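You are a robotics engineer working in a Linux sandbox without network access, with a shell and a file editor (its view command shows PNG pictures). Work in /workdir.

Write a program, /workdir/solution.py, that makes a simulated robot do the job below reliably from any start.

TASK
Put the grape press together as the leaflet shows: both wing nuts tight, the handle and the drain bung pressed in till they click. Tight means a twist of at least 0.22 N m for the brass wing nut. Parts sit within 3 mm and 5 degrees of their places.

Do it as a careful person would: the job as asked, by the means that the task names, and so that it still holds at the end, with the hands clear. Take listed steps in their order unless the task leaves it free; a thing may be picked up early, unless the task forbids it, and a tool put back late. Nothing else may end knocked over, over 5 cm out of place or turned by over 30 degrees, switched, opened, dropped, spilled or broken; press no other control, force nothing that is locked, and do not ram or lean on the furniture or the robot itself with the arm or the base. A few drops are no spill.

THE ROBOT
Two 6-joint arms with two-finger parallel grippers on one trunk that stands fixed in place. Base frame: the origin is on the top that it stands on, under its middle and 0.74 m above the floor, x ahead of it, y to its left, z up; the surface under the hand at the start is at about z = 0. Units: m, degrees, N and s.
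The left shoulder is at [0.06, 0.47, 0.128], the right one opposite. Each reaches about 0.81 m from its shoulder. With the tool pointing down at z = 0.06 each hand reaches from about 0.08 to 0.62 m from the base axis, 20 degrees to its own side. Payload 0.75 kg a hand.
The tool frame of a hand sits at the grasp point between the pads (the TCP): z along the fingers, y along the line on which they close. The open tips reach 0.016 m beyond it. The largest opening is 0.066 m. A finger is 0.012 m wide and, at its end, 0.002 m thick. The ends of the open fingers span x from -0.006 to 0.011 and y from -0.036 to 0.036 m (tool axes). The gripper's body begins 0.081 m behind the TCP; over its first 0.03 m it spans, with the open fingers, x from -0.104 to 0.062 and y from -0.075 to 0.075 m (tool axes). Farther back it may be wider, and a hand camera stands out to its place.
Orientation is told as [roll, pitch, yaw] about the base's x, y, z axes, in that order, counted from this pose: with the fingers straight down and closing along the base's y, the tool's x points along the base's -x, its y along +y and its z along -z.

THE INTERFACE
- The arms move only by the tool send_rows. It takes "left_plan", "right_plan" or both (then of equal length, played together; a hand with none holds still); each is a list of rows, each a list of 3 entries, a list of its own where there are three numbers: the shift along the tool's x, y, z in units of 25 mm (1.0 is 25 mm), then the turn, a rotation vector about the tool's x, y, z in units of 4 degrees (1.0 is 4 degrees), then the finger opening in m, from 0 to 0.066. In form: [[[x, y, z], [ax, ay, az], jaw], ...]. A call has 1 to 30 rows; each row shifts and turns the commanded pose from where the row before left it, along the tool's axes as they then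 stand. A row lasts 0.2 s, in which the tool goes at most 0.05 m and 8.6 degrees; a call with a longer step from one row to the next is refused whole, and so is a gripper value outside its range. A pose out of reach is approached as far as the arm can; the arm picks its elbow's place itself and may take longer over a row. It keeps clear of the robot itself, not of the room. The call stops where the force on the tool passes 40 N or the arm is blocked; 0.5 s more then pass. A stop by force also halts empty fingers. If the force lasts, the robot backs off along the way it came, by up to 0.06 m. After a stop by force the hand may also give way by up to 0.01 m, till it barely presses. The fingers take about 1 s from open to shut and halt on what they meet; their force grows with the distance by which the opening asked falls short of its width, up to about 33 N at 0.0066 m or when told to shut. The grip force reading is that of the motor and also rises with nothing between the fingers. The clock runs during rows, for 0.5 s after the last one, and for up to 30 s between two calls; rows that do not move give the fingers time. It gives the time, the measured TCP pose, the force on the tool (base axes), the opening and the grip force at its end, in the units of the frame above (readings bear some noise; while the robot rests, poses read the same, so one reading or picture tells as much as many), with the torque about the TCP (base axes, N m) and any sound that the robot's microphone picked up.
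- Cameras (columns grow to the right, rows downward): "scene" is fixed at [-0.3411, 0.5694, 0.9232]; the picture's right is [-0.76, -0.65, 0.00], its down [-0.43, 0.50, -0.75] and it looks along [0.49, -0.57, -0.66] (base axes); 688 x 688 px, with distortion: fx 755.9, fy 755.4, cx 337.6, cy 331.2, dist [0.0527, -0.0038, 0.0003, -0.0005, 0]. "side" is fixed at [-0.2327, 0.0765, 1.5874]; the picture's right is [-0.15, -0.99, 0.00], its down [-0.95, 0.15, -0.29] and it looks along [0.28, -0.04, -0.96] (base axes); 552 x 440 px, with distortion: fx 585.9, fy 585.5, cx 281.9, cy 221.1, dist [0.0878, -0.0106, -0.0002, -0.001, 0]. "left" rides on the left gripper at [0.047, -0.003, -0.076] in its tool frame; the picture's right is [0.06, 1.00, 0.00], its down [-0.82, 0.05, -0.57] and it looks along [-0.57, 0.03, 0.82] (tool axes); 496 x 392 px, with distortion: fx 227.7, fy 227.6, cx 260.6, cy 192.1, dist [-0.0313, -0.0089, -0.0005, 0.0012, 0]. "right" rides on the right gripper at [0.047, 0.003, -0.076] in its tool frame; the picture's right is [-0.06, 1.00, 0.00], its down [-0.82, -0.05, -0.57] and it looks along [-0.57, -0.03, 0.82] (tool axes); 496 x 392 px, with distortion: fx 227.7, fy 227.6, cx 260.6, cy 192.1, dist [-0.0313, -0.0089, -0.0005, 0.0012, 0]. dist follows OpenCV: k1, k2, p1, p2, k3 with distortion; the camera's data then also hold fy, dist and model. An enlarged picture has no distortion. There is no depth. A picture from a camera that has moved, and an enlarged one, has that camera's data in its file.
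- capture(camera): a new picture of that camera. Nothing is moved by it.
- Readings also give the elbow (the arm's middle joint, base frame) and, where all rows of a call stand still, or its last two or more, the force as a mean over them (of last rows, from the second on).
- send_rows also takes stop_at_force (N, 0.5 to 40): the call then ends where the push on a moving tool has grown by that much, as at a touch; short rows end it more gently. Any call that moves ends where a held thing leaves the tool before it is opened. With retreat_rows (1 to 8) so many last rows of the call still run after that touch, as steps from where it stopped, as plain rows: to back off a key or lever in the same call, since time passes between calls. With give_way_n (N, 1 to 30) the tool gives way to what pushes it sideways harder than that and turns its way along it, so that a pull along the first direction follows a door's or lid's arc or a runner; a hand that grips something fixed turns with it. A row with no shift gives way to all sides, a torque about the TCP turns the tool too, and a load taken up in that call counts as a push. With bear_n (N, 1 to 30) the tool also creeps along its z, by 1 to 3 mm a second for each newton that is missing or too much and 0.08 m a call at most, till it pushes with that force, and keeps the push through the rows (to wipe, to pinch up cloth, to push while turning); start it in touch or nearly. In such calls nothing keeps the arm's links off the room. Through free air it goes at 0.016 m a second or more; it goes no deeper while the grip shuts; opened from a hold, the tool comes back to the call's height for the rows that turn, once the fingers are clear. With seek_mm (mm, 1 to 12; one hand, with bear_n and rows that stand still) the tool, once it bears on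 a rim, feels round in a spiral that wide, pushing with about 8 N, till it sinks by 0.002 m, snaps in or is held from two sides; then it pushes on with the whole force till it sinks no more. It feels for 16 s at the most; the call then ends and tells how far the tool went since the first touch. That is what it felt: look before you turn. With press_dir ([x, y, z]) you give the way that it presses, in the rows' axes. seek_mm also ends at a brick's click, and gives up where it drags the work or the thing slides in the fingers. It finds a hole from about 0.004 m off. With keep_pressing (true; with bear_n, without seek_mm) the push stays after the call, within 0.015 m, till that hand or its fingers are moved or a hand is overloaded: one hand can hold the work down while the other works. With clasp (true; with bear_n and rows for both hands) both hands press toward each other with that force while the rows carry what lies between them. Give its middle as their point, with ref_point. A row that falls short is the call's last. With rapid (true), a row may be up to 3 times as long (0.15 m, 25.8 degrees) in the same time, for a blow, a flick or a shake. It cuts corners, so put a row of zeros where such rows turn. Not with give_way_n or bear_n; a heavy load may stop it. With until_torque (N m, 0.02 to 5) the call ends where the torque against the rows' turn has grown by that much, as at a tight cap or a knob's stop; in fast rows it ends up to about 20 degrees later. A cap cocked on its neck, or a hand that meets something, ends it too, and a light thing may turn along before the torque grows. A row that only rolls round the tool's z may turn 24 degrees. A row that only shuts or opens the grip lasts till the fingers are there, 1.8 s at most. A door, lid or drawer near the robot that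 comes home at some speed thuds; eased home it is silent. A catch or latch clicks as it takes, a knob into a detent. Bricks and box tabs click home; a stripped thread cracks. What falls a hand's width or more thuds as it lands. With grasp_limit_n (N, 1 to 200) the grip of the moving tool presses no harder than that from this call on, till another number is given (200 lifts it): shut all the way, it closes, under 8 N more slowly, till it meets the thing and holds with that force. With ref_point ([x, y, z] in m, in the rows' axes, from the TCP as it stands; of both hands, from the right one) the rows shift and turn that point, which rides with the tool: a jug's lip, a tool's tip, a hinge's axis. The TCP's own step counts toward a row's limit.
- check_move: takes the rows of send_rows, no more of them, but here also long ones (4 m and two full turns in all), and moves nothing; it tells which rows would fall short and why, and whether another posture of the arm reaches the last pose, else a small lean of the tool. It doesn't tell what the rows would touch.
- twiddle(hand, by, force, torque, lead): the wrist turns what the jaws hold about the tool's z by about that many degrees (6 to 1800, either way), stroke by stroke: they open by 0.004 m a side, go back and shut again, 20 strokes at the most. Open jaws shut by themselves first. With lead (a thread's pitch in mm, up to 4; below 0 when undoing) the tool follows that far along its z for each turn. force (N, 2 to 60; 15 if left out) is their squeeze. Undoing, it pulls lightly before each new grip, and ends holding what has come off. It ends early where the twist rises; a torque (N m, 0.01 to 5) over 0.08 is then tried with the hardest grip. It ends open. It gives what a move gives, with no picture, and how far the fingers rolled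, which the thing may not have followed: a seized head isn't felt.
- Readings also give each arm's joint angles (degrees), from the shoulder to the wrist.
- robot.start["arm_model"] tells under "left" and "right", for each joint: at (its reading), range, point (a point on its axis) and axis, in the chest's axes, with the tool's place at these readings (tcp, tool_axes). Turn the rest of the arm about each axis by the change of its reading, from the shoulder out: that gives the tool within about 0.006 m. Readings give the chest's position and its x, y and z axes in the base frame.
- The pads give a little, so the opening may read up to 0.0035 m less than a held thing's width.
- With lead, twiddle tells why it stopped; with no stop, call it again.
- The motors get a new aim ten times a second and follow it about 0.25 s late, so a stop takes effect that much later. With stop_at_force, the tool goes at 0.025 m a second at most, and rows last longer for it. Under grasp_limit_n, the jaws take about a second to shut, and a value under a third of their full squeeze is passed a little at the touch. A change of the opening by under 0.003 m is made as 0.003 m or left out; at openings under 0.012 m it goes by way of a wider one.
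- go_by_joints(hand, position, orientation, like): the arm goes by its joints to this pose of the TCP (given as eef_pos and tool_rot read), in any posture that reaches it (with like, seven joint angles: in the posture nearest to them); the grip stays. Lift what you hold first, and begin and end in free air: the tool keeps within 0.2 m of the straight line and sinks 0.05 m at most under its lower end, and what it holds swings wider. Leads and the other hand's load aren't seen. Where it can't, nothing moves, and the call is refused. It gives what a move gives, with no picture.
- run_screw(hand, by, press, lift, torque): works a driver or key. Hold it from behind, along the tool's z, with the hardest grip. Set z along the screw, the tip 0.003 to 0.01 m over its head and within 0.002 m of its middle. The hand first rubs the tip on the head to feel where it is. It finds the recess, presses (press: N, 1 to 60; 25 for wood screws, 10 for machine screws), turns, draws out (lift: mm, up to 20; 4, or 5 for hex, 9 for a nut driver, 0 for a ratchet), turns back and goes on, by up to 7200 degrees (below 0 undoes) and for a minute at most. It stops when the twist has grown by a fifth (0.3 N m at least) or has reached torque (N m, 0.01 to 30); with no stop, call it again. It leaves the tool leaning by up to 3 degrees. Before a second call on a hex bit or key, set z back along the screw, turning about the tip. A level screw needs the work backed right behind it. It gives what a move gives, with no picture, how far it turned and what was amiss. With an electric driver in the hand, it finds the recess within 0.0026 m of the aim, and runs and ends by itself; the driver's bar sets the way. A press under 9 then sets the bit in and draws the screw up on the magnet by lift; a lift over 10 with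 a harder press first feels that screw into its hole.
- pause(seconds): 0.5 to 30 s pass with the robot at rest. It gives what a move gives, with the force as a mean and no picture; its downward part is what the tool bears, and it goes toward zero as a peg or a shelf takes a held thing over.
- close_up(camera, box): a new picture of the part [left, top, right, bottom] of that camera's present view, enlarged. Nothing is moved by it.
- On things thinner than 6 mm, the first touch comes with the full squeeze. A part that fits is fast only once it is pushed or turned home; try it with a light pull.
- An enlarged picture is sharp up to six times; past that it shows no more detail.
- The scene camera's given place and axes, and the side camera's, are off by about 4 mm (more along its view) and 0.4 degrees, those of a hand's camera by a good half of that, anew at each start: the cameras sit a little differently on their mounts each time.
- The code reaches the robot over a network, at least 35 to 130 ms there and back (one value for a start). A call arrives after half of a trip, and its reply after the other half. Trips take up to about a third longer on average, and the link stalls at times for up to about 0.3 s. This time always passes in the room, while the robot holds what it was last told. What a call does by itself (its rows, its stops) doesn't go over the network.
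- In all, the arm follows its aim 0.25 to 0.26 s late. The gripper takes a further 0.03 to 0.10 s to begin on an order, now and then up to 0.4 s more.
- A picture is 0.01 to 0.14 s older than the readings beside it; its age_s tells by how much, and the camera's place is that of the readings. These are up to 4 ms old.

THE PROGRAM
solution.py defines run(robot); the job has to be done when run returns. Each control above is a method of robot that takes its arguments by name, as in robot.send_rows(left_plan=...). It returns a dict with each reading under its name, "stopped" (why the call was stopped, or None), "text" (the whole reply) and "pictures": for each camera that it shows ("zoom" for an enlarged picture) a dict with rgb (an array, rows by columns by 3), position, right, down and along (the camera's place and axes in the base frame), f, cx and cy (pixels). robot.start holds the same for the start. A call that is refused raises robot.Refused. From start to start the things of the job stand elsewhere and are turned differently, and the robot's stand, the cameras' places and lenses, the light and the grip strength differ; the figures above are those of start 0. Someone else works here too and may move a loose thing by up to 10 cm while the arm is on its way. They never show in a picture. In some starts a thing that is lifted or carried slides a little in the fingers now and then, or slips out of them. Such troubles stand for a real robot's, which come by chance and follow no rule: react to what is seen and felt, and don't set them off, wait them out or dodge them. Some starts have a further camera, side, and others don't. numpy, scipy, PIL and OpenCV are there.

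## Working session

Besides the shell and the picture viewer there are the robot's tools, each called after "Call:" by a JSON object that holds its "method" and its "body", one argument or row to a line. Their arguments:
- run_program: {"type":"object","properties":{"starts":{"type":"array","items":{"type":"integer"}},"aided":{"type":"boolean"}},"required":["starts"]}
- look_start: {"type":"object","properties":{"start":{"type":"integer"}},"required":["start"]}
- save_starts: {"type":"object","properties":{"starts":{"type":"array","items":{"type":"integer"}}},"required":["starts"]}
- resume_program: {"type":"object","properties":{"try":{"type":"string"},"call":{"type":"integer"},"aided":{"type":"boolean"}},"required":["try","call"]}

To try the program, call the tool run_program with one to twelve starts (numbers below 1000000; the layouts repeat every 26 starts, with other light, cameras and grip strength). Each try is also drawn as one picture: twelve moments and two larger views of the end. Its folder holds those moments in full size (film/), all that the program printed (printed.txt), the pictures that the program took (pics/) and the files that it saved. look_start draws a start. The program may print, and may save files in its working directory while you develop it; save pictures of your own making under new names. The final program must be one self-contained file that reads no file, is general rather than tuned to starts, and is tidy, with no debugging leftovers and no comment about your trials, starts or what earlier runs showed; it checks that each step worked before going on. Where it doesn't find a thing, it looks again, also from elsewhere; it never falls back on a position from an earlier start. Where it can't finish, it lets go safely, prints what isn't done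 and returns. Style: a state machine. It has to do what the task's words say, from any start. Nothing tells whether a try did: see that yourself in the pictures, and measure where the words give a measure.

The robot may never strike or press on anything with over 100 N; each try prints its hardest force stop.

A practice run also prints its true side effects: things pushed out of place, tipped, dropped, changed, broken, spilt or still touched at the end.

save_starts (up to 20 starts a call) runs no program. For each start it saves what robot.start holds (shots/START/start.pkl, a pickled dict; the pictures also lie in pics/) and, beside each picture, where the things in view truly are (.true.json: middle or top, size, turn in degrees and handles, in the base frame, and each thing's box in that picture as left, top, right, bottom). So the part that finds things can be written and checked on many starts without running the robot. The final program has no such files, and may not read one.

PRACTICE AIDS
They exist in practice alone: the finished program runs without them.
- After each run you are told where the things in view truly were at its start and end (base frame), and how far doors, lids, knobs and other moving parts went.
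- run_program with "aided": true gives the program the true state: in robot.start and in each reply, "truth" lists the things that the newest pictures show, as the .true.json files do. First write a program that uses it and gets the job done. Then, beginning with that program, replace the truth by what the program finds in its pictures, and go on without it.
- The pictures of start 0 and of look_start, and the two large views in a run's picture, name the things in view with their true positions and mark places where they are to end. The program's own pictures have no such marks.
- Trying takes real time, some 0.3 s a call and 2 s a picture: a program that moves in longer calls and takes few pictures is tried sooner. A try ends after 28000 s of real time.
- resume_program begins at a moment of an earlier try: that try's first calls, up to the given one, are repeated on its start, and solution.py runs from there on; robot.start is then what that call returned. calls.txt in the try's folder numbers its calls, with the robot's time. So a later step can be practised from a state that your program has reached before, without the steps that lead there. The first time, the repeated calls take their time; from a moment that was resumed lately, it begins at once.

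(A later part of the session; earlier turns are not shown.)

```bash
cd /workdir; cat src/h_cell.py src/i_plan.py
```

```text
# ---------------------------------------------------------------- the work cell

STAND = [tube(54, 0, 90), tube(36, 0, 700)] + [tube(r, 0, z, at=(60, y)) for y in (470, -470)
                                                for r, z in ((106, 22), (78, 90), (62, 180))]
GUARDED = [tube(r, 0, z, at=(60, y)) for y in (470, -470) for r, z in ((125, 60), (110, 180))] + [tube(60, 0, 700)]
UNSEEN = [box(2000, 2000, 0, 195), box(400, 2000, 0, 265, at=(690, 0))]
SURVEY_SPOTS = np.array([(x, side * y) for side in (1, -1) for x, y in
                         ((0.2, 0.64), (0.43, 0.56), (0.22, 0.36), (0.44, 0.3), (0.1, 0.16), (0.36, 0.06))])


class Cell:
    """Both arms, their cameras, and what they have seen of the bench."""

    def __init__(self, robot):
        self.robot = robot
        self.arms = [Arm(robot, hand) for hand in HANDS]
        self.fixed_cameras = [name for name in robot.start["pictures"] if name not in HANDS]
        self.calibration, self.pictures, self.things, self.lost = None, [], [], []

    def home(self, arm):
        return np.array([-8 * arm.side, -22, 88, 0, 105, -8 * arm.side]) * DEG

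    def view(self, picture, blockers=()):
        arm = picture.arm
        if arm is None:
            return View(picture, picture.camera, blockers)
        tool = arm.forward(picture.reading + arm.offsets)
        return View(picture, tool @ arm.mount, arm.fingers(tool, picture.width) + list(blockers))

    def fixed_photo(self, name):
        return Picture(self.robot.capture(camera=name)["pictures"][name])

    def go_high(self, arm, q):
        path = free_path(arm, arm.q, q, hand_balls(OPEN), self.solids() + UNSEEN)
        if path is not None:
            arm.follow(path)
        return path is not None

    def high_viewpoints(self, arm, target, distances, **options):
        found = viewpoints(arm, target, distances, **options)
        clear = path_gaps(arm, found, hand_balls(OPEN), self.solids() + UNSEEN, 0.04)
        return [q for q, gap in zip(found, clear) if gap > 0.03]

    def rise(self):
        for arm in self.arms:
            arm.aim = arm.forward(arm.command(arm.q, 0))
            for top in (0.29, 0.26, 0.23):
                path = arm.straight(arm.q, raised(arm.tool, max(0.005, top - arm.tool[2, 3])))
                if path is not None:
                    arm.follow(path, learn=False)
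                    break
            arm.take_aim()
            arm.read_mount()

    def photograph(self, arm, targets):
        """Takes a picture of each place on the bench from high above."""
        for x, y in targets:
            target = np.array([x, y, 0])

            def cost(q):
                ray = unit(target - arm.camera(q - arm.offsets)[:3, 3])
                return travel_time(arm, arm.q, q) + 6 * (1 + ray[2])
            for q in sorted(self.high_viewpoints(arm, target, (0.36, 0.42), aside=-22 * DEG), key=cost):
                if self.go_high(arm, q):
                    self.pictures.append(arm.photo())
                    break
        self.go_high(arm, self.home(arm))

    def survey(self, targets):
        """Pictures of places on the bench, each by the nearer arm, and those of the fixed cameras."""
        for arm in self.arms:
            self.photograph(arm, [(x, y) for x, y in targets if (y >= 0) == (arm.side > 0)])
        self.pictures += [self.fixed_photo(name) for name in self.fixed_cameras]

    def find_base(self):
        views = [self.view(picture) for picture in self.pictures]
        fits = []
        for group in [views] + [[view] for view in views]:
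            for score, T in Survey(group).places(BASE, np.eye(4), 1):
                if score > 0.35:
                    fits += [(find_pose(BASE.mesh, T, spread((10, 10, 6), (2, 2, 5)), [view]), view) for view in group[:1]]
        fit, view = max(fits, key=lambda pair: pair[0].share * min(1, pair[0].count / 250)
                        + 0.2 * (pair[1].picture.arm is None))
        self.calibration = Calibration(self.arms, flat_pose(*fit.T[:2, 3], yaw_of(fit.T)))
        for arm in self.arms:
            self.calibration.add_fingers(arm, [picture for picture in self.pictures if picture.arm is arm])
        return fit

    def sight_base(self, picture, blockers=(), least=0.42):
        """Fits the base in a hand camera's picture and, if it shows well, improves the calibration."""
        calibration = self.calibration
        doubt = calibration.doubt(picture.arm, picture.reading)
        wide = np.trace(doubt[:3, :3]) > (5 * MM) ** 2
        fit = find_pose(BASE.mesh, calibration.base, doubt + spread(1.5, 0.5), [self.view(picture, blockers)],
                        tries=4 if wide else 1, samples=5000 if wide else 300)
        good = fit.share > least and fit.count > 150
        if good:
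            calibration.add(picture.arm, picture.reading, fit)
        return fit if good else None

    def calibrate(self, arm, wanted=7):
        calibration, seen = self.calibration, 0
        options = self.high_viewpoints(arm, calibration.base[:3, 3] + UP * 0.03, (0.3, 0.34))
        noise = np.linalg.inv(spread((0.3, 0.3, 0.8), 0.25))

        def worth(q):
            gain = np.linalg.slogdet(np.eye(6) + noise @ calibration.doubt(arm, q - arm.offsets))[1]
            time = travel_time(arm, arm.q, q)
            return (gain if seen else 0) - 0.35 * time - 0.05 * time ** 2
        while options and seen < wanted:
            q = options.pop(int(np.argmax([worth(q) for q in options])))
            if arm.allows(q) and self.go_high(arm, q):
                self.pictures.append(arm.photo())
                seen += self.sight_base(self.pictures[-1]) is not None
        return seen

    def find_things(self):
        survey = Survey([self.view(picture) for picture in self.pictures])
        self.base = Thing(BASE, self.calibration.base)
        self.things = [self.base]
        survey.explain(BASE.mesh, self.base.T)
        for kind in (LEAFLET, FULL_RACK, FULL_RACK, BEAM, FOLLOWER, HOOP, TOP, CRADLE, HANDLE, BLOCK, NUT, NUT, BUNG):
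            score, T = survey.find(kind)
            if score > 0.3:
                survey.explain(kind.mesh, T)
                self.things.append(Thing(RACK if kind is FULL_RACK else kind, T))
                if kind is FULL_RACK:
                    self.things += [Thing(STAVE, T @ pose(np.r_[at, RACK_FLOOR_Z] * MM)) for at in POCKETS]
            elif kind.grips:
                self.lost.append((Thing(kind, np.eye(4)), None))
        self.pictures = []

    def all(self, kind):
        return [thing for thing in self.things if thing.kind is kind]

    def loose(self, kind):
        return [thing for thing in self.all(kind) if thing.seat is None]

    def solids(self, *without):
        return STAND + [solid for thing in self.things if thing not in without for solid in thing.solids()]

    def blockers(self, *without):
        return [(thing.kind.mesh, thing.T) for thing in self.things if thing not in without]


# ---------------------------------------------------------------- planning a transfer

BACK_OFF, NUT_BACK_OFF, LIFT, STROKE = 0.04, 0.014, 0.028, 180 * DEG
NEVER = 1e3


class Stop:
    """A place to take or leave a thing: its pose, and the postures backed off from it, at it, and with it lifted."""

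    def __init__(self, cost=NEVER, T=None, back=None, at=None, lifted=None):
        self.cost, self.T, self.back, self.at, self.lifted = cost, T, back, at, lifted


def near(solids, point, reach=0.4):
    return [s for s in solids if np.all(s.low < point + reach) and np.all(s.high > point - reach)]


def reachable_stops(arm, grip, poses, lift, back_off, roll):
    for T in poses:
        tool = T @ grip.T
        for at in arm.postures(tool) if tool[2, 2] < 0.1 else ():
            back = arm.posture_near(tool @ pose(-Z * back_off), at)
            lifted = arm.posture_near(raised(tool, lift), at, 60 * DEG)
            if back is not None and lifted is not None and at[5] + roll < JOINT_MAX[5]:
                cost = max(arm.strain(back), arm.strain(at, grip.mass), arm.strain(lifted, grip.mass))
                if cost < 5:
                    yield Stop(cost, T, back, at, lifted)


def best_stop(arm, grip, poses, lift, solids, opening, surcharge=0.0, back_off=BACK_OFF, roll=0.0):
    """The easiest stop for a thing at one of the poses among the solids, with some roll of the wrist to spare."""
    best, open_hand, shut_hand = Stop(), hand_balls(opening), hand_balls(grip.width)
    for stop in sorted(reachable_stops(arm, grip, poses, lift, back_off, roll), key=lambda stop: stop.cost):
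        if stop.cost >= best.cost:
            break
        tool = stop.T @ grip.T
        sweep = [arm_balls(arm, q, open_hand) for q in np.linspace(stop.at, stop.back, 4)]
        sweep += [arm_balls(arm, arm.solve(raised(tool, s * lift), stop.at + s * (stop.lifted - stop.at)), shut_hand)
                  for s in np.linspace(0, 1, 2 + int(lift / 0.02))[1:]]
        room = min(gaps(sweep, near(solids, tool[:3, 3]), 0.01, floor=-0.005).min(), gaps(sweep[:1], []).min() * 3)
        stop.cost += (max(0.0, 0.009 - room) / 0.004) ** 2 - 400 * min(0.0, gaps(sweep[:4], GUARDED, floor=-1).min())
        if room > 1.5 * MM and stop.cost < best.cost:
            best = stop
    best.cost += surcharge
    return best


class Transfer:
    """One arm's way to bring a thing from where it is to another stop."""

    def __init__(self, arm, thing, grip, take, leave):
        self.arm, self.thing, self.grip, self.take, self.leave = arm, thing, grip, take, leave
        self.cost, self.rest = grip.cost + take.cost + leave.cost, None
        if self.cost < NEVER:
            self.cost += 0.05 * travel_time(arm, take.lifted, leave.lifted)


def cheapest(options):
    return min(options, key=lambda option: option.cost)


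class Planner(Cell):
    """Chooses the arm, the grip and the postures for a transfer."""

    def ways(self, kind):
        return [(arm, grip) for arm in self.arms for grip in kind.grips]

    def parts_to_come(self, kind):
        """The solids of the parts that will be in the press by the time that a kind of part is wanted."""
        filled = [thing.seat for thing in self.things]
        seats = itertools.takewhile(lambda seat: seat.kind is not kind, SEATS)
        return [solid.moved(self.base.T @ seat.T) for seat in seats if seat not in filled for solid in seat.kind.solids]

    def takes(self, thing, T=None, solids=None, to_fit=False):
        """For each arm and grip, the stop that takes a thing."""
        poses = thing.kind.alike(thing.T if T is None else T)
        solids = self.solids(thing) if solids is None else solids
        return [best_stop(arm, grip, poses, LIFT, solids, grip.opening, thing.failures[arm, grip] + thing.failures[arm])
                if grip.fits or not to_fit else Stop() for arm, grip in self.ways(thing.kind)]

    def leaves(self, seat, solids):
        """For each arm and grip, the stop that leaves a part at its seat."""
        T = raised(self.base.T @ seat.T, seat.slide)
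        poses, options = seat.kind.alike(T), {}
        if seat.kind is NUT:
            poses = [T @ flat_pose(0, 0, yaw * DEG) for yaw in range(0, 360, 15)]
            options = dict(back_off=NUT_BACK_OFF, roll=STROKE + 12 * DEG)
        stops = [best_stop(arm, grip, poses, seat.lift, solids, grip.release, **options) if grip.fits else Stop()
                 for arm, grip in self.ways(seat.kind)]
        for stop in stops if seat.kind is NUT else ():
            stop.cost *= 2.5
        return stops

    def transfer(self, thing, takes, leaves):
        return cheapest(Transfer(arm, thing, grip, take, leave)
                        for (arm, grip), take, leave in zip(self.ways(thing.kind), takes, leaves))

    def spots(self, thing, least):
        """Resting poses for a part on free places of the bench, with the room around each."""
        kind, found = thing.kind, []
        solids = self.solids(thing) + [tube(125, 0, 200).moved(self.base.T)]
        yaws = range(0, 360 if kind in (BUNG, HANDLE) else 180 if kind.turns else 1, 45)
        for x, y, yaw in itertools.product(np.arange(0.1, 0.54, 0.03), np.arange(-0.54, 0.55, 0.03), yaws):
            found.append(flat_pose(x, y, yaw * DEG) @ kind.rests[0])
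        balls = kind.balls[::max(1, len(kind.balls) // 60)]
        room = np.min([gaps([balls_at(raised(T, z), balls) for T in found], solids, 0.05, -1) for z in (-0.035, 0, 0.035)], 0)
        return [(T, gap) for T, gap in zip(found, room) if gap > least]

    def relay(self, thing, leaves, least=0.02):
        """A transfer to a place on the bench from which one of the stops `leaves` is within reach."""
        takes, ways, best, least_cost = self.takes(thing), self.ways(thing.kind), None, NEVER
        arms = [cheapest(Transfer(arm, thing, grip, stop, stop) for (arm, grip), stop in zip(ways, stops)).arm
                for stops in (takes, leaves)]
        solids = self.solids(thing) + self.parts_to_come(thing.kind)

        def guess(spot):
            reach = [norm(spot[0][:2, 3] - arm.shoulder[:2]) for arm in arms]
            return max(0.48, *reach) + max(0.0, 0.27 - min(reach)) - 2 * spot[1] + 0.05 * norm(spot[0][:2, 3] - thing.T[:2, 3])
        for index, (T, room) in enumerate(sorted(self.spots(thing, least), key=guess)[:150]):
            stops = downs = self.takes(thing, T, solids)
            if thing.kind.set_down is not thing.kind.rests[0]:
                downs = self.takes(thing, T @ thing.kind.set_down, solids)
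            first, second = self.transfer(thing, takes, downs), self.transfer(thing, stops, leaves)
            first.rest = T
            cost = first.cost + second.cost + (0.05 - room) / 0.02
            if cost < least_cost:
                best, least_cost = first, cost
            if least_cost < 1.5 + index / 8:
                break
        return best, least_cost

    def crowds(self, beam):
        """Whether the loose beam reaches over or close to the press or another part."""
        others = [s for thing in self.things if thing is not beam and thing.kind.grips for s in thing.solids()]
        shadow = [balls_at(raised(beam.T, z), BEAM.balls) for z in (-0.04, 0)]
        return gaps(shadow, others + self.base.solids(), floor=-1).min() < 0.02

    def will_be_shut_in(self, thing):
        """Whether a loose part lies so close to the press that it will be hard to take once the press has grown."""
        coming = self.parts_to_come(thing.kind)
        if thing.checked is thing.T or not coming or norm(thing.T[:2, 3] - self.base.T[:2, 3]) > 0.2 + thing.kind.radius:
            return False
        fixed = self.solids(*[other for other in self.things if other.kind.grips and not other.seat])
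        now, later = (cheapest(self.takes(thing, solids=solids)).cost for solids in (fixed, fixed + coming))
        if later < max(2.5, now + 1):
            thing.checked = thing.T
        return thing.checked is not thing.T

    def share_out(self, seats):
        """The transfer for the first of some like seats that leaves easy parts for the others, and that seat's stops."""
        things, leaves = self.loose(seats[0].kind), []
        solids = self.solids(*things[:len(things) == 1])
        for seat in seats:
            leaves.append(self.leaves(seat, solids))
            solids = solids + [solid.moved(self.base.T @ seat.T) for solid in seat.kind.solids]
        options = [[self.transfer(thing, takes, stops) for stops in leaves]
                   for thing, takes in ((thing, self.takes(thing, to_fit=True)) for thing in things)]
        rows, columns = linear_sum_assignment([[min(option.cost, 12) for option in row] for row in options])
        LOG('share', [(options[r][k].arm.hand[0], STAVE.grips.index(options[r][k].grip) if seats[0].kind is STAVE else 0, round(min(options[r][k].cost, 99), 1)) for k, r in sorted(zip(columns, rows))])  #D
        return options[rows[np.argmin(columns)]][0], leaves[0]


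def carried_balls(kind, hold, width):
    return np.vstack([hand_balls(width), balls_at(hold, kind.balls)])
```

```bash
cd /workdir; cat src/j_hands.py src/g_find.py
```

```text
# ---------------------------------------------------------------- taking, carrying and leaving things

class Setback(Exception):
    """A step did not go as planned."""


class Hands(Planner):
    """The moves that all steps share.  One arm works at a time while the other waits at home."""

    def __init__(self, robot):
        super().__init__(robot)
        self.held = self.hold = self.holder = None

    def balls(self, arm, jaw=None):
        if self.holder is arm:
            return carried_balls(self.held.kind, self.hold, arm.width)
        return np.vstack([hand_balls(arm.jaw), hand_balls(arm.jaw if jaw is None else jaw)])

    def route(self, arm, q, jaw=None):
        path = free_path(arm, arm.q, q, self.balls(arm, jaw), self.solids(self.held))
        if path is None:
            raise Setback("no free path")
        return path

    def travel(self, arm, path, jaw=None):
        room = path_gaps(arm, path, self.balls(arm, jaw), self.solids(self.held))
        if jaw is not None:
            arm.jaw = jaw
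        arm.follow(path, np.clip(room / 0.025, 0.25, 1.0))

    def go(self, arm, q, jaw=None):
        self.travel(arm, self.route(arm, q, jaw), jaw)

    def move(self, arm, q, jaw=None):
        for other in self.arms:
            if other is not arm and np.abs(other.q - self.home(other)).max() > 5 * DEG:
                self.arm = other
                self.go(other, self.home(other), OPEN)
        self.arm = arm
        self.go(arm, q, jaw)

    def line(self, arm, T, speed=0.3, **options):
        path = arm.straight(arm.q, T, 0.005)
        if path is None:
            raise Setback("out of reach")
        arm.follow(path, speed, **options)

    def back_off(self, arm, direction):
        """Draws the hand back in a straight line, as far as it has room and reach for."""
        for length in (0.04, 0.02, 0.008):
            path = arm.straight(arm.q, shifted(arm.tool, direction * length), 0.005)
            if path is not None:
                room = path_gaps(arm, path, self.balls(arm), self.solids(self.held))
                if room[-1] > min(room[0], 5 * MM) - 1 * MM:
                    return arm.follow(path, 0.3, learn=False)

    # looking closely

    def close_photo(self, arm, points, margin):
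        """An enlarged picture around some points."""
        local = place(inverse(arm.camera(arm.reading)), points)
        uv, size = arm.lens.pixels(local), arm.lens.size
        pad = margin * arm.lens.f[0] / max(0.05, local[:, 2].mean())
        low, high = np.clip(uv.min(0) - pad, 0, size), np.clip(uv.max(0) + pad, 0, size)
        half = size / 2 * max(0.2, ((high - low) / size).max())
        if half[0] > 0.42 * size[0]:
            return arm.photo()
        centre = np.clip((low + high) / 2, half, size - half)
        return arm.photo(np.r_[centre - half, centre + half])

    def refit(self, arm, thing, shift=4.0, lean=0.8, depth=1.2):
        """Fits a resting thing anew in a close picture."""
        kind = thing.kind
        picture = self.close_photo(arm, place(thing.T, kind.balls[:, :3]), 3 * shift * MM)
        view, fits = self.view(picture, self.blockers(thing)), []
        for T in [thing.T] if thing.T[2, 2] > 0.7 else [thing.T, spun(thing.T, thing.centre, math.pi)]:
            cov = spread((shift, shift, depth), (lean, lean, max(1.5, 0.04 * shift / kind.radius)))
            fits.append(find_pose(kind.mesh, T, about(cov, T[:3, 3] - thing.centre), [view]))
        fit = max(fits, key=lambda fit: fit.share)
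        LOG('refit', kind.name, f6(offset(thing.T, fit.T)), fit.share, fit.count)  #D
        SHOW('refit ' + kind.name, view, (kind.mesh, fit.T))  #D
        if fit.share < 0.3 or fit.count < 40:
            self.lose(thing, thing.centre)
            raise Setback(f"the {kind.name} is not where it was")
        thing.T = fit.T

    def lose(self, thing, near):
        """Notes that a thing has to be looked for, first of all near a point."""
        if thing is self.held:
            self.held = self.holder = self.arm.load = None
        self.things.remove(thing)
        thing.seat = None
        self.lost.append((thing, near))

    def see_hold(self, arm):
        """Measures how the held thing sits in the fingers."""
        kind = self.held.kind
        picture = self.close_photo(arm, place(arm.tool @ self.hold, kind.balls[:, :3]), 0.012)
        view, tool = self.view(picture, self.blockers(self.held)), arm.forward(picture.reading + arm.offsets)
        droop = np.r_[0, 0, 0, np.cross(place(self.hold, kind.centre) - PINCH * MM, tool[2, :3])] * 4 * DEG / 0.07
        best = None
        for scale in (1, 3):
            cov = spread((2 * scale, 0.7, 2 * scale), (1.5, 4 * scale, 1.5)) + np.outer(droop, droop)
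            cov = turned(about(cov, self.hold[:3, 3] - PINCH * MM), tool[:3, :3])
            fit = find_pose(kind.mesh, tool @ self.hold, cov, [view], 2 + scale, 1500 * scale)
            LOG('hold', kind.name, f6(offset(self.hold, inverse(tool) @ fit.T)), fit.share, fit.count, 'w', arm.width * 1e3)  #D
            best = fit if best is None or fit.share > best.share + 0.05 else best
            if best.share > 0.5:
                break
        fit = best
        SHOW('hold ' + kind.name, view, (kind.mesh, fit.T))  #D
        if fit.share < 0.35 or fit.count < 40:
            raise Setback(f"the {kind.name} has slipped")
        self.hold = inverse(tool) @ fit.T

    def open_view(self, arm, path):
        """The index of the last posture on a path at which nothing hides the held thing from the camera."""
        points = place(inverse(arm.mount) @ self.hold, self.held.kind.balls[:, :3])
        points = points[arm.lens.inside(arm.lens.pixels(points)) & (points[:, 2] > 0.02)]
        hiding = []
        for q in path:
            view = View(arm.lens, arm.forward(q) @ arm.mount, self.blockers(self.held))
            hiding.append(hidden(points * (1 + 0.03 / np.linalg.norm(points, axis=1, keepdims=True)), view.blockers).sum())
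        return len(path) - 1 - int(np.argmin(hiding[::-1]))

    def see_press(self, arm):
        """The base's pose as this arm finds it from where it stands; the beam shows it too, once it is on."""
        picture, calibration = arm.photo(), self.calibration
        beams = [beam for beam in self.all(BEAM) if beam.seat]
        mesh = joined(BASE.mesh, *[BEAM.mesh.moved(BEAM_SEAT.T[:3, 3], BEAM_SEAT.T[:3, :3]) for _ in beams])
        blockers = self.blockers(self.base, self.held, *beams)
        if self.holder is arm:
            blockers.append((self.held.kind.mesh, arm.tool @ self.hold))
        view, prior = self.view(picture, blockers), calibration.base
        fit = fit_pose(mesh, prior, calibration.doubt(arm, picture.reading) + spread(0.8, 0.15), [view])
        LOG('base', f6(offset(prior, fit.T)), fit.share, fit.count, 'sd', f6(np.sqrt(np.diag(fit.cov))))  #D
        SHOW('base', view, (mesh, fit.T))  #D
        return fit.T if fit.share > 0.4 and fit.count > 80 else prior

    # taking and leaving

    def grasp(self, arm, thing, grip, stop):
        self.move(arm, stop.back, grip.opening)
        self.refit(arm, thing)
        thing.T = min(thing.kind.alike(thing.T), key=lambda T: norm(offset(T, stop.T)[3:]))
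        if not thing.kind.turns:
            thing.T = thing.T @ flat_pose(0, 0, yaw_of(inverse(thing.T) @ stop.T))
        if norm(offset(thing.T, stop.T)[3:]) > 20 * DEG:
            raise Setback(f"the {thing.kind.name} lies another way")
        tool = thing.T @ grip.T
        arm.settle(tool @ pose(-Z * BACK_OFF), tolerance=1.5 * MM, tries=1)
        self.line(arm, tool)
        LOG('at', f6(offset(tool, arm.tool)), 'q', arm.q / DEG)  #D
        if arm.settle(tool, tolerance=0.8 * MM, height=0.7) > 3 * MM:
            raise Setback(f"the hand does not get to the {thing.kind.name}")
        before = arm.tool
        arm.set_jaw(0)
        LOG('shut', f6(offset(tool, arm.tool)), arm.width * 1e3, arm.reply[arm.hand + '_finger_force'])  #D
        if not max(1 * MM, grip.width - 4.5 * MM) < arm.width < grip.width + 2 * MM:
            raise Setback(f"the fingers missed the {thing.kind.name}")
        hold = inverse(before) @ thing.T
        pinched = place(grip.T, PINCH * MM)
        hold[1, 3] -= place(hold, pinched)[1]
        self.held, self.hold, self.holder = thing, hold, arm
        arm.load = thing.kind.mass, place(hold, thing.kind.centre)
        self.line(arm, raised(arm.tool, LIFT))

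    def posture_for(self, arm, T, q):
        """The posture near q that puts the held thing at the pose T."""
        found = arm.posture_near(T @ inverse(self.hold), q)
        if found is None:
            raise Setback("out of reach")
        return found

    def bring(self, arm, T, speed, **options):
        """Moves the held thing straight to the pose T, and tells how far above that it has stayed."""
        self.line(arm, T @ inverse(self.hold), speed, **options)
        return self.height_over(arm, T)

    def height_over(self, arm, T):
        """How far the held thing's highest point is above where the pose T puts it."""
        points = self.held.kind.balls[:, :3]
        return (place(arm.tool @ self.hold, points) - place(T, points))[:, 2].max()

    def let_go(self, arm, opening, back_off=BACK_OFF):
        self.held.T = arm.tool @ self.hold
        self.held = self.holder = arm.load = None
        arm.follow([arm.q, arm.q], learn=False, relax=False)
        arm.set_jaw(opening)
        if back_off:
            self.line(arm, arm.tool @ pose(-Z * back_off), 0.4)

# ---------------------------------------------------------------- finding things on the bench

CELL = 0.004
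BENCH = np.array([(-0.075, -0.76), (0.66, 0.76)])


def seen_from_above(mesh, rest):
    """A mesh at rest as small masks, one for each material and height: +1 on it, -0.7 around it."""
    tri = place(rest, mesh.corners)[mesh.faces]
    reach = math.ceil(np.hypot(tri[..., 0], tri[..., 1]).max() / CELL) + 4
    x, y = (np.mgrid[-reach:reach + 1, -reach:reach + 1] + 0.01) * CELL
    top, material = np.full(x.shape, -1.0), np.zeros(x.shape, int)
    for corners, made_of in zip(tri, mesh.material):
        a, b, c = corners
        area = (b[0] - a[0]) * (c[1] - a[1]) - (b[1] - a[1]) * (c[0] - a[0])
        if area > 1e-9:
            w = [((u[0] - x) * (v[1] - y) - (u[1] - y) * (v[0] - x)) / area for u, v in ((b, c), (c, a), (a, b))]
            z = w[0] * a[2] + w[1] * b[2] + w[2] * c[2]
            hit = (np.minimum.reduce(w) >= 0) & (z > top)
            top[hit], material[hit] = z[hit], made_of
    away, nearest = distance_transform_edt(top < 0, return_indices=True)
    storey = max(0.012, top.max() / 8)
    level, material = np.round(top / storey)[tuple(nearest)], material[tuple(nearest)]
    inside, around = (away == 0) & (material != STEEL), (away > 1.5) & (away < 3.2)
    weight = inside / inside.sum() - 0.7 * around / around.sum()
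    groups = {(m, h) for m, h in zip(material[inside].tolist(), level[inside].tolist())}
    return [(m, h * storey, np.float32(weight * ((material == m) & (level == h)))) for m, h in sorted(groups)]


class Survey:
    """Colour maps of a part of the bench, put together from several views, and the things that they show."""

    def __init__(self, views, area=BENCH):
        low, high = np.maximum(area[0], BENCH[0]), np.minimum(area[1], BENCH[1])
        self.grid = np.stack(np.meshgrid(*map(np.arange, low, high, (CELL, CELL)), indexing="ij"), -1)
        self.views = views
        self.masks = [np.ones(view.picture.size[::-1], np.float32) for view in views]

    def explain(self, mesh, T):
        """Leaves the pixels of a known thing out of the maps."""
        for view, mask in zip(self.views, self.masks):
            tri = triangles_in_view([(mesh, view.to_camera @ T)])
            tri = tri[(tri[..., 2] > 0.02).all(1)]
            shape = np.zeros(mask.shape, np.uint8)
            for corners in np.round(view.picture.pixels(tri)).astype(np.int32):
                cv2.fillConvexPoly(shape, corners, 1)
            reach = 1 + 2 * math.ceil(min(2 * MM * view.scale(T[:3, 3]), 12))
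            mask[cv2.dilate(shape, np.ones((reach, reach))) > 0] = 0

    def layer(self, material, z):
        points = np.concatenate([self.grid, np.full(self.grid.shape[:2] + (1,), z)], 2)
        total, count = 0.0, 0.02
        for view, mask in zip(self.views, self.masks):
            uv, weight = view.sight(points)
            fresh = cv2.remap(mask, uv, None, cv2.INTER_NEAREST)
            total = total + weight * fresh * cv2.remap(view.picture.likeness(material), uv, None, cv2.INTER_LINEAR)
            count = count + weight * (0.1 + 0.9 * fresh)
        return np.float32(total / count)

    def places(self, kind, rest, count):
        """The best few (score, pose) pairs for a kind of thing in one of its resting poses."""
        period = 2 * math.pi / max(1, kind.turns if rest[2, 2] > 0.9 else 1)
        steps = 1 if rest[2, 2] > 0.9 and not kind.turns else math.ceil(period * max(kind.radius, 0.02) / 0.012)
        yaws = np.arange(-24, 25, 4) * DEG if kind is LEAFLET else np.arange(steps) * period / steps
        masks, scores = [(self.layer(material, z), mask) for material, z, mask in seen_from_above(kind.mesh, rest)], []
        size = len(masks[0][1])
        for yaw in yaws:
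            M = cv2.getRotationMatrix2D(((size - 1) / 2,) * 2, yaw / DEG, 1)
            scores.append(sum(cv2.filter2D(layer, -1, cv2.warpAffine(mask, M, (size, size)),
                                           borderType=cv2.BORDER_REPLICATE) for layer, mask in masks))
        best, which, found = np.max(scores, 0), np.argmax(scores, 0), []
        for _ in range(count):
            cell = np.unravel_index(np.argmax(best), best.shape)
            found.append((float(best[cell]), flat_pose(*self.grid[cell], yaws[which[cell]]) @ rest))
            best[np.linalg.norm(self.grid - self.grid[cell], axis=2) < max(0.025, 0.6 * kind.radius)] = -1
        return found

    def check(self, kind, T, looks=3):
        """Fits the edges of a thing in the views that show it best; gives the share found and the pose."""
        points = place(T, kind.balls[None, ::3, :3])
        weights = [view.sight(points)[1].mean() for view in self.views]
        views = [self.views[k] for k in np.argsort(weights)[::-1][:looks] if weights[k] > 0]
        doubt = max(4, 40 * kind.radius)
        cov = about(spread((doubt, doubt, 0.5), (0.3, 0.3, max(2, 0.3 / kind.radius))), T[:3, 3] - place(T, kind.centre))
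        starts = [T] if T[2, 2] > 0.9 else [T, spun(T, place(T, kind.centre), math.pi)]
        results = [(0.0, T)]
        for start in starts if views else ():
            fits = [find_pose(kind.mesh, start, cov, [view], 1, 400) for view in views]
            shares = np.array([fit.share * min(1.0, fit.count / 25) for fit in fits])
            nudge = shares ** 3 @ [offset(start, fit.T) for fit in fits] / max((shares ** 3).sum(), 1e-9)
            results.append((float(shares.mean()), nudged(start, nudge)))
        return max(results, key=lambda result: result[0])

    def find(self, kind, tries=5):
        """The likeliest place of a thing, as a score from 0 to 1 and a pose."""
        seeds = sorted((seed for rest in kind.rests for seed in self.places(kind, rest, tries)), key=lambda seed: -seed[0])
        found = [(0.0, None)]
        for score, T in seeds[:tries]:
            if score > max(0.2, 0.7 * seeds[0][0]):
                share, T = self.check(kind, T)
                found.append((math.sqrt(score * share), T))
        return max(found, key=lambda pair: pair[0])


# ---------------------------------------------------------------- calibration

class Calibration:
    """Joint offsets and camera mounts of both arms and the base's pose, from sightings of the base."""

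    ARM_SPREAD = np.r_[np.array([1.0, 0.7, 0.7, 2.5, 1.5, 2.5]) * DEG, [2 * MM] * 3, [0.25 * DEG] * 3]

    def __init__(self, arms, base):
        self.arms, self.first, self.base = arms, base, base
        self.stiffness = np.diag(np.r_[self.ARM_SPREAD, self.ARM_SPREAD, 8 * MM, 8 * MM, 0.5 * MM, 1.5 * DEG] ** -2.0)
        self.x, self.cov = np.zeros(28), np.linalg.inv(self.stiffness)
        self.sightings = []

    def slopes(self, arm, reading):
        """How the base's apparent misplacement changes with the unknowns."""
        q, J = reading + arm.offsets, np.zeros((6, 28))
        axes, first = arm.forward(q)[:3, :3], 12 * self.arms.index(arm)
        J[:, first:first + 6] = arm.jacobian(q, self.base[:3, 3])
        J[:3, first + 6:first + 9] = J[3:, first + 9:first + 12] = axes
        J[:3, first + 9:first + 12] = np.cross(axes.T, self.base[:3, 3] - arm.camera(reading)[:3, 3]).T
        J[[0, 1, 2, 5], [24, 25, 26, 27]] = -1
        return J

    def doubt(self, arm, reading):
        J = self.slopes(arm, reading)
        return J @ self.cov @ J.T

    def add_fingers(self, arm, pictures):
        """Places a camera on its hand by the fingertips that it sees."""
        views = [View(picture, arm.nominal_mount) for picture in pictures]
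        cov = about(spread(2, 0.25), -arm.nominal_mount[:3, 3])
        fit = fit_pose(finger_edges(), np.eye(4), cov, views, widths=(6, 4, 3, 2, 1.5, 1, 0.7, 0.6))
        if fit.share > 0.45:
            self.sightings.append((arm, None, inverse(arm.nominal_mount) @ fit.T, np.linalg.inv(spread(0.35, 0.5))))
            self.solve()

    def add(self, arm, reading, fit):
        seen = inverse(arm.camera(reading)) @ fit.T
        self.sightings.append((arm, reading, seen, np.linalg.inv(fit.cov + spread((0.15, 0.15, 0.4), 0.1))))
        self.solve()

    def misfit(self, arm, reading, seen):
        if reading is not None:
            return self.slopes(arm, reading), offset(self.base, arm.camera(reading) @ seen)
        J, first = np.zeros((6, 28)), 12 * self.arms.index(arm) + 6
        J[:, first:first + 6] = np.eye(6)
        J[:3, first + 3:first + 6] = np.cross(np.eye(3), -arm.mount[:3, 3]).T
        return J, offset(np.eye(4), arm.mount @ seen)

    def solve(self):
        for round_ in range(5):
            H, g = self.stiffness.copy(), self.stiffness @ self.x
            for arm, reading, seen, weight in self.sightings:
                J, miss = self.misfit(arm, reading, seen)
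                weight = weight / (1 + (miss @ weight @ miss / 12 if round_ > 1 else 0))
                H, g = H + J.T @ weight @ J, g + J.T @ weight @ miss
            self.cov = np.linalg.inv(H)
            self.x = self.x - self.cov @ g
            for arm, values in zip(self.arms, self.x[:24].reshape(2, 12)):
                arm.offsets, arm.mount_error = values[:6], values[6:]
            self.base = nudged(self.first, np.r_[self.x[24:27], 0, 0, self.x[27]])


def viewpoints(arm, target, distances, slants=(0, 20, 40), aside=-13 * DEG):
    """Postures from which the hand camera has the target between the open fingers."""
    toward, found = rot_y(aside), []
    for slant in slants:
        for bearing in np.arange(0, 360, 45) if slant else (0,):
            for spin in np.arange(0, 360, 30):
                R = rot_z(bearing * DEG) @ rot_y(slant * DEG) @ rot_z(spin * DEG) @ FINGERS_DOWN
                for distance in distances:
                    T = pose(target - R[:, 2] * distance, R @ toward.T) @ pose(-arm.mount[:3, 3])
                    found += [q for q in arm.postures(T) if q[4] > 20 * DEG and abs(q[3]) < 80 * DEG and q[2] > 50 * DEG]
    return found


def travel_time(arm, a, b):
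    d = offset(arm.forward(a), arm.forward(b))
    return max(norm(d[:3]) / 0.16, np.abs(a - b).max() / (37 * DEG))
```

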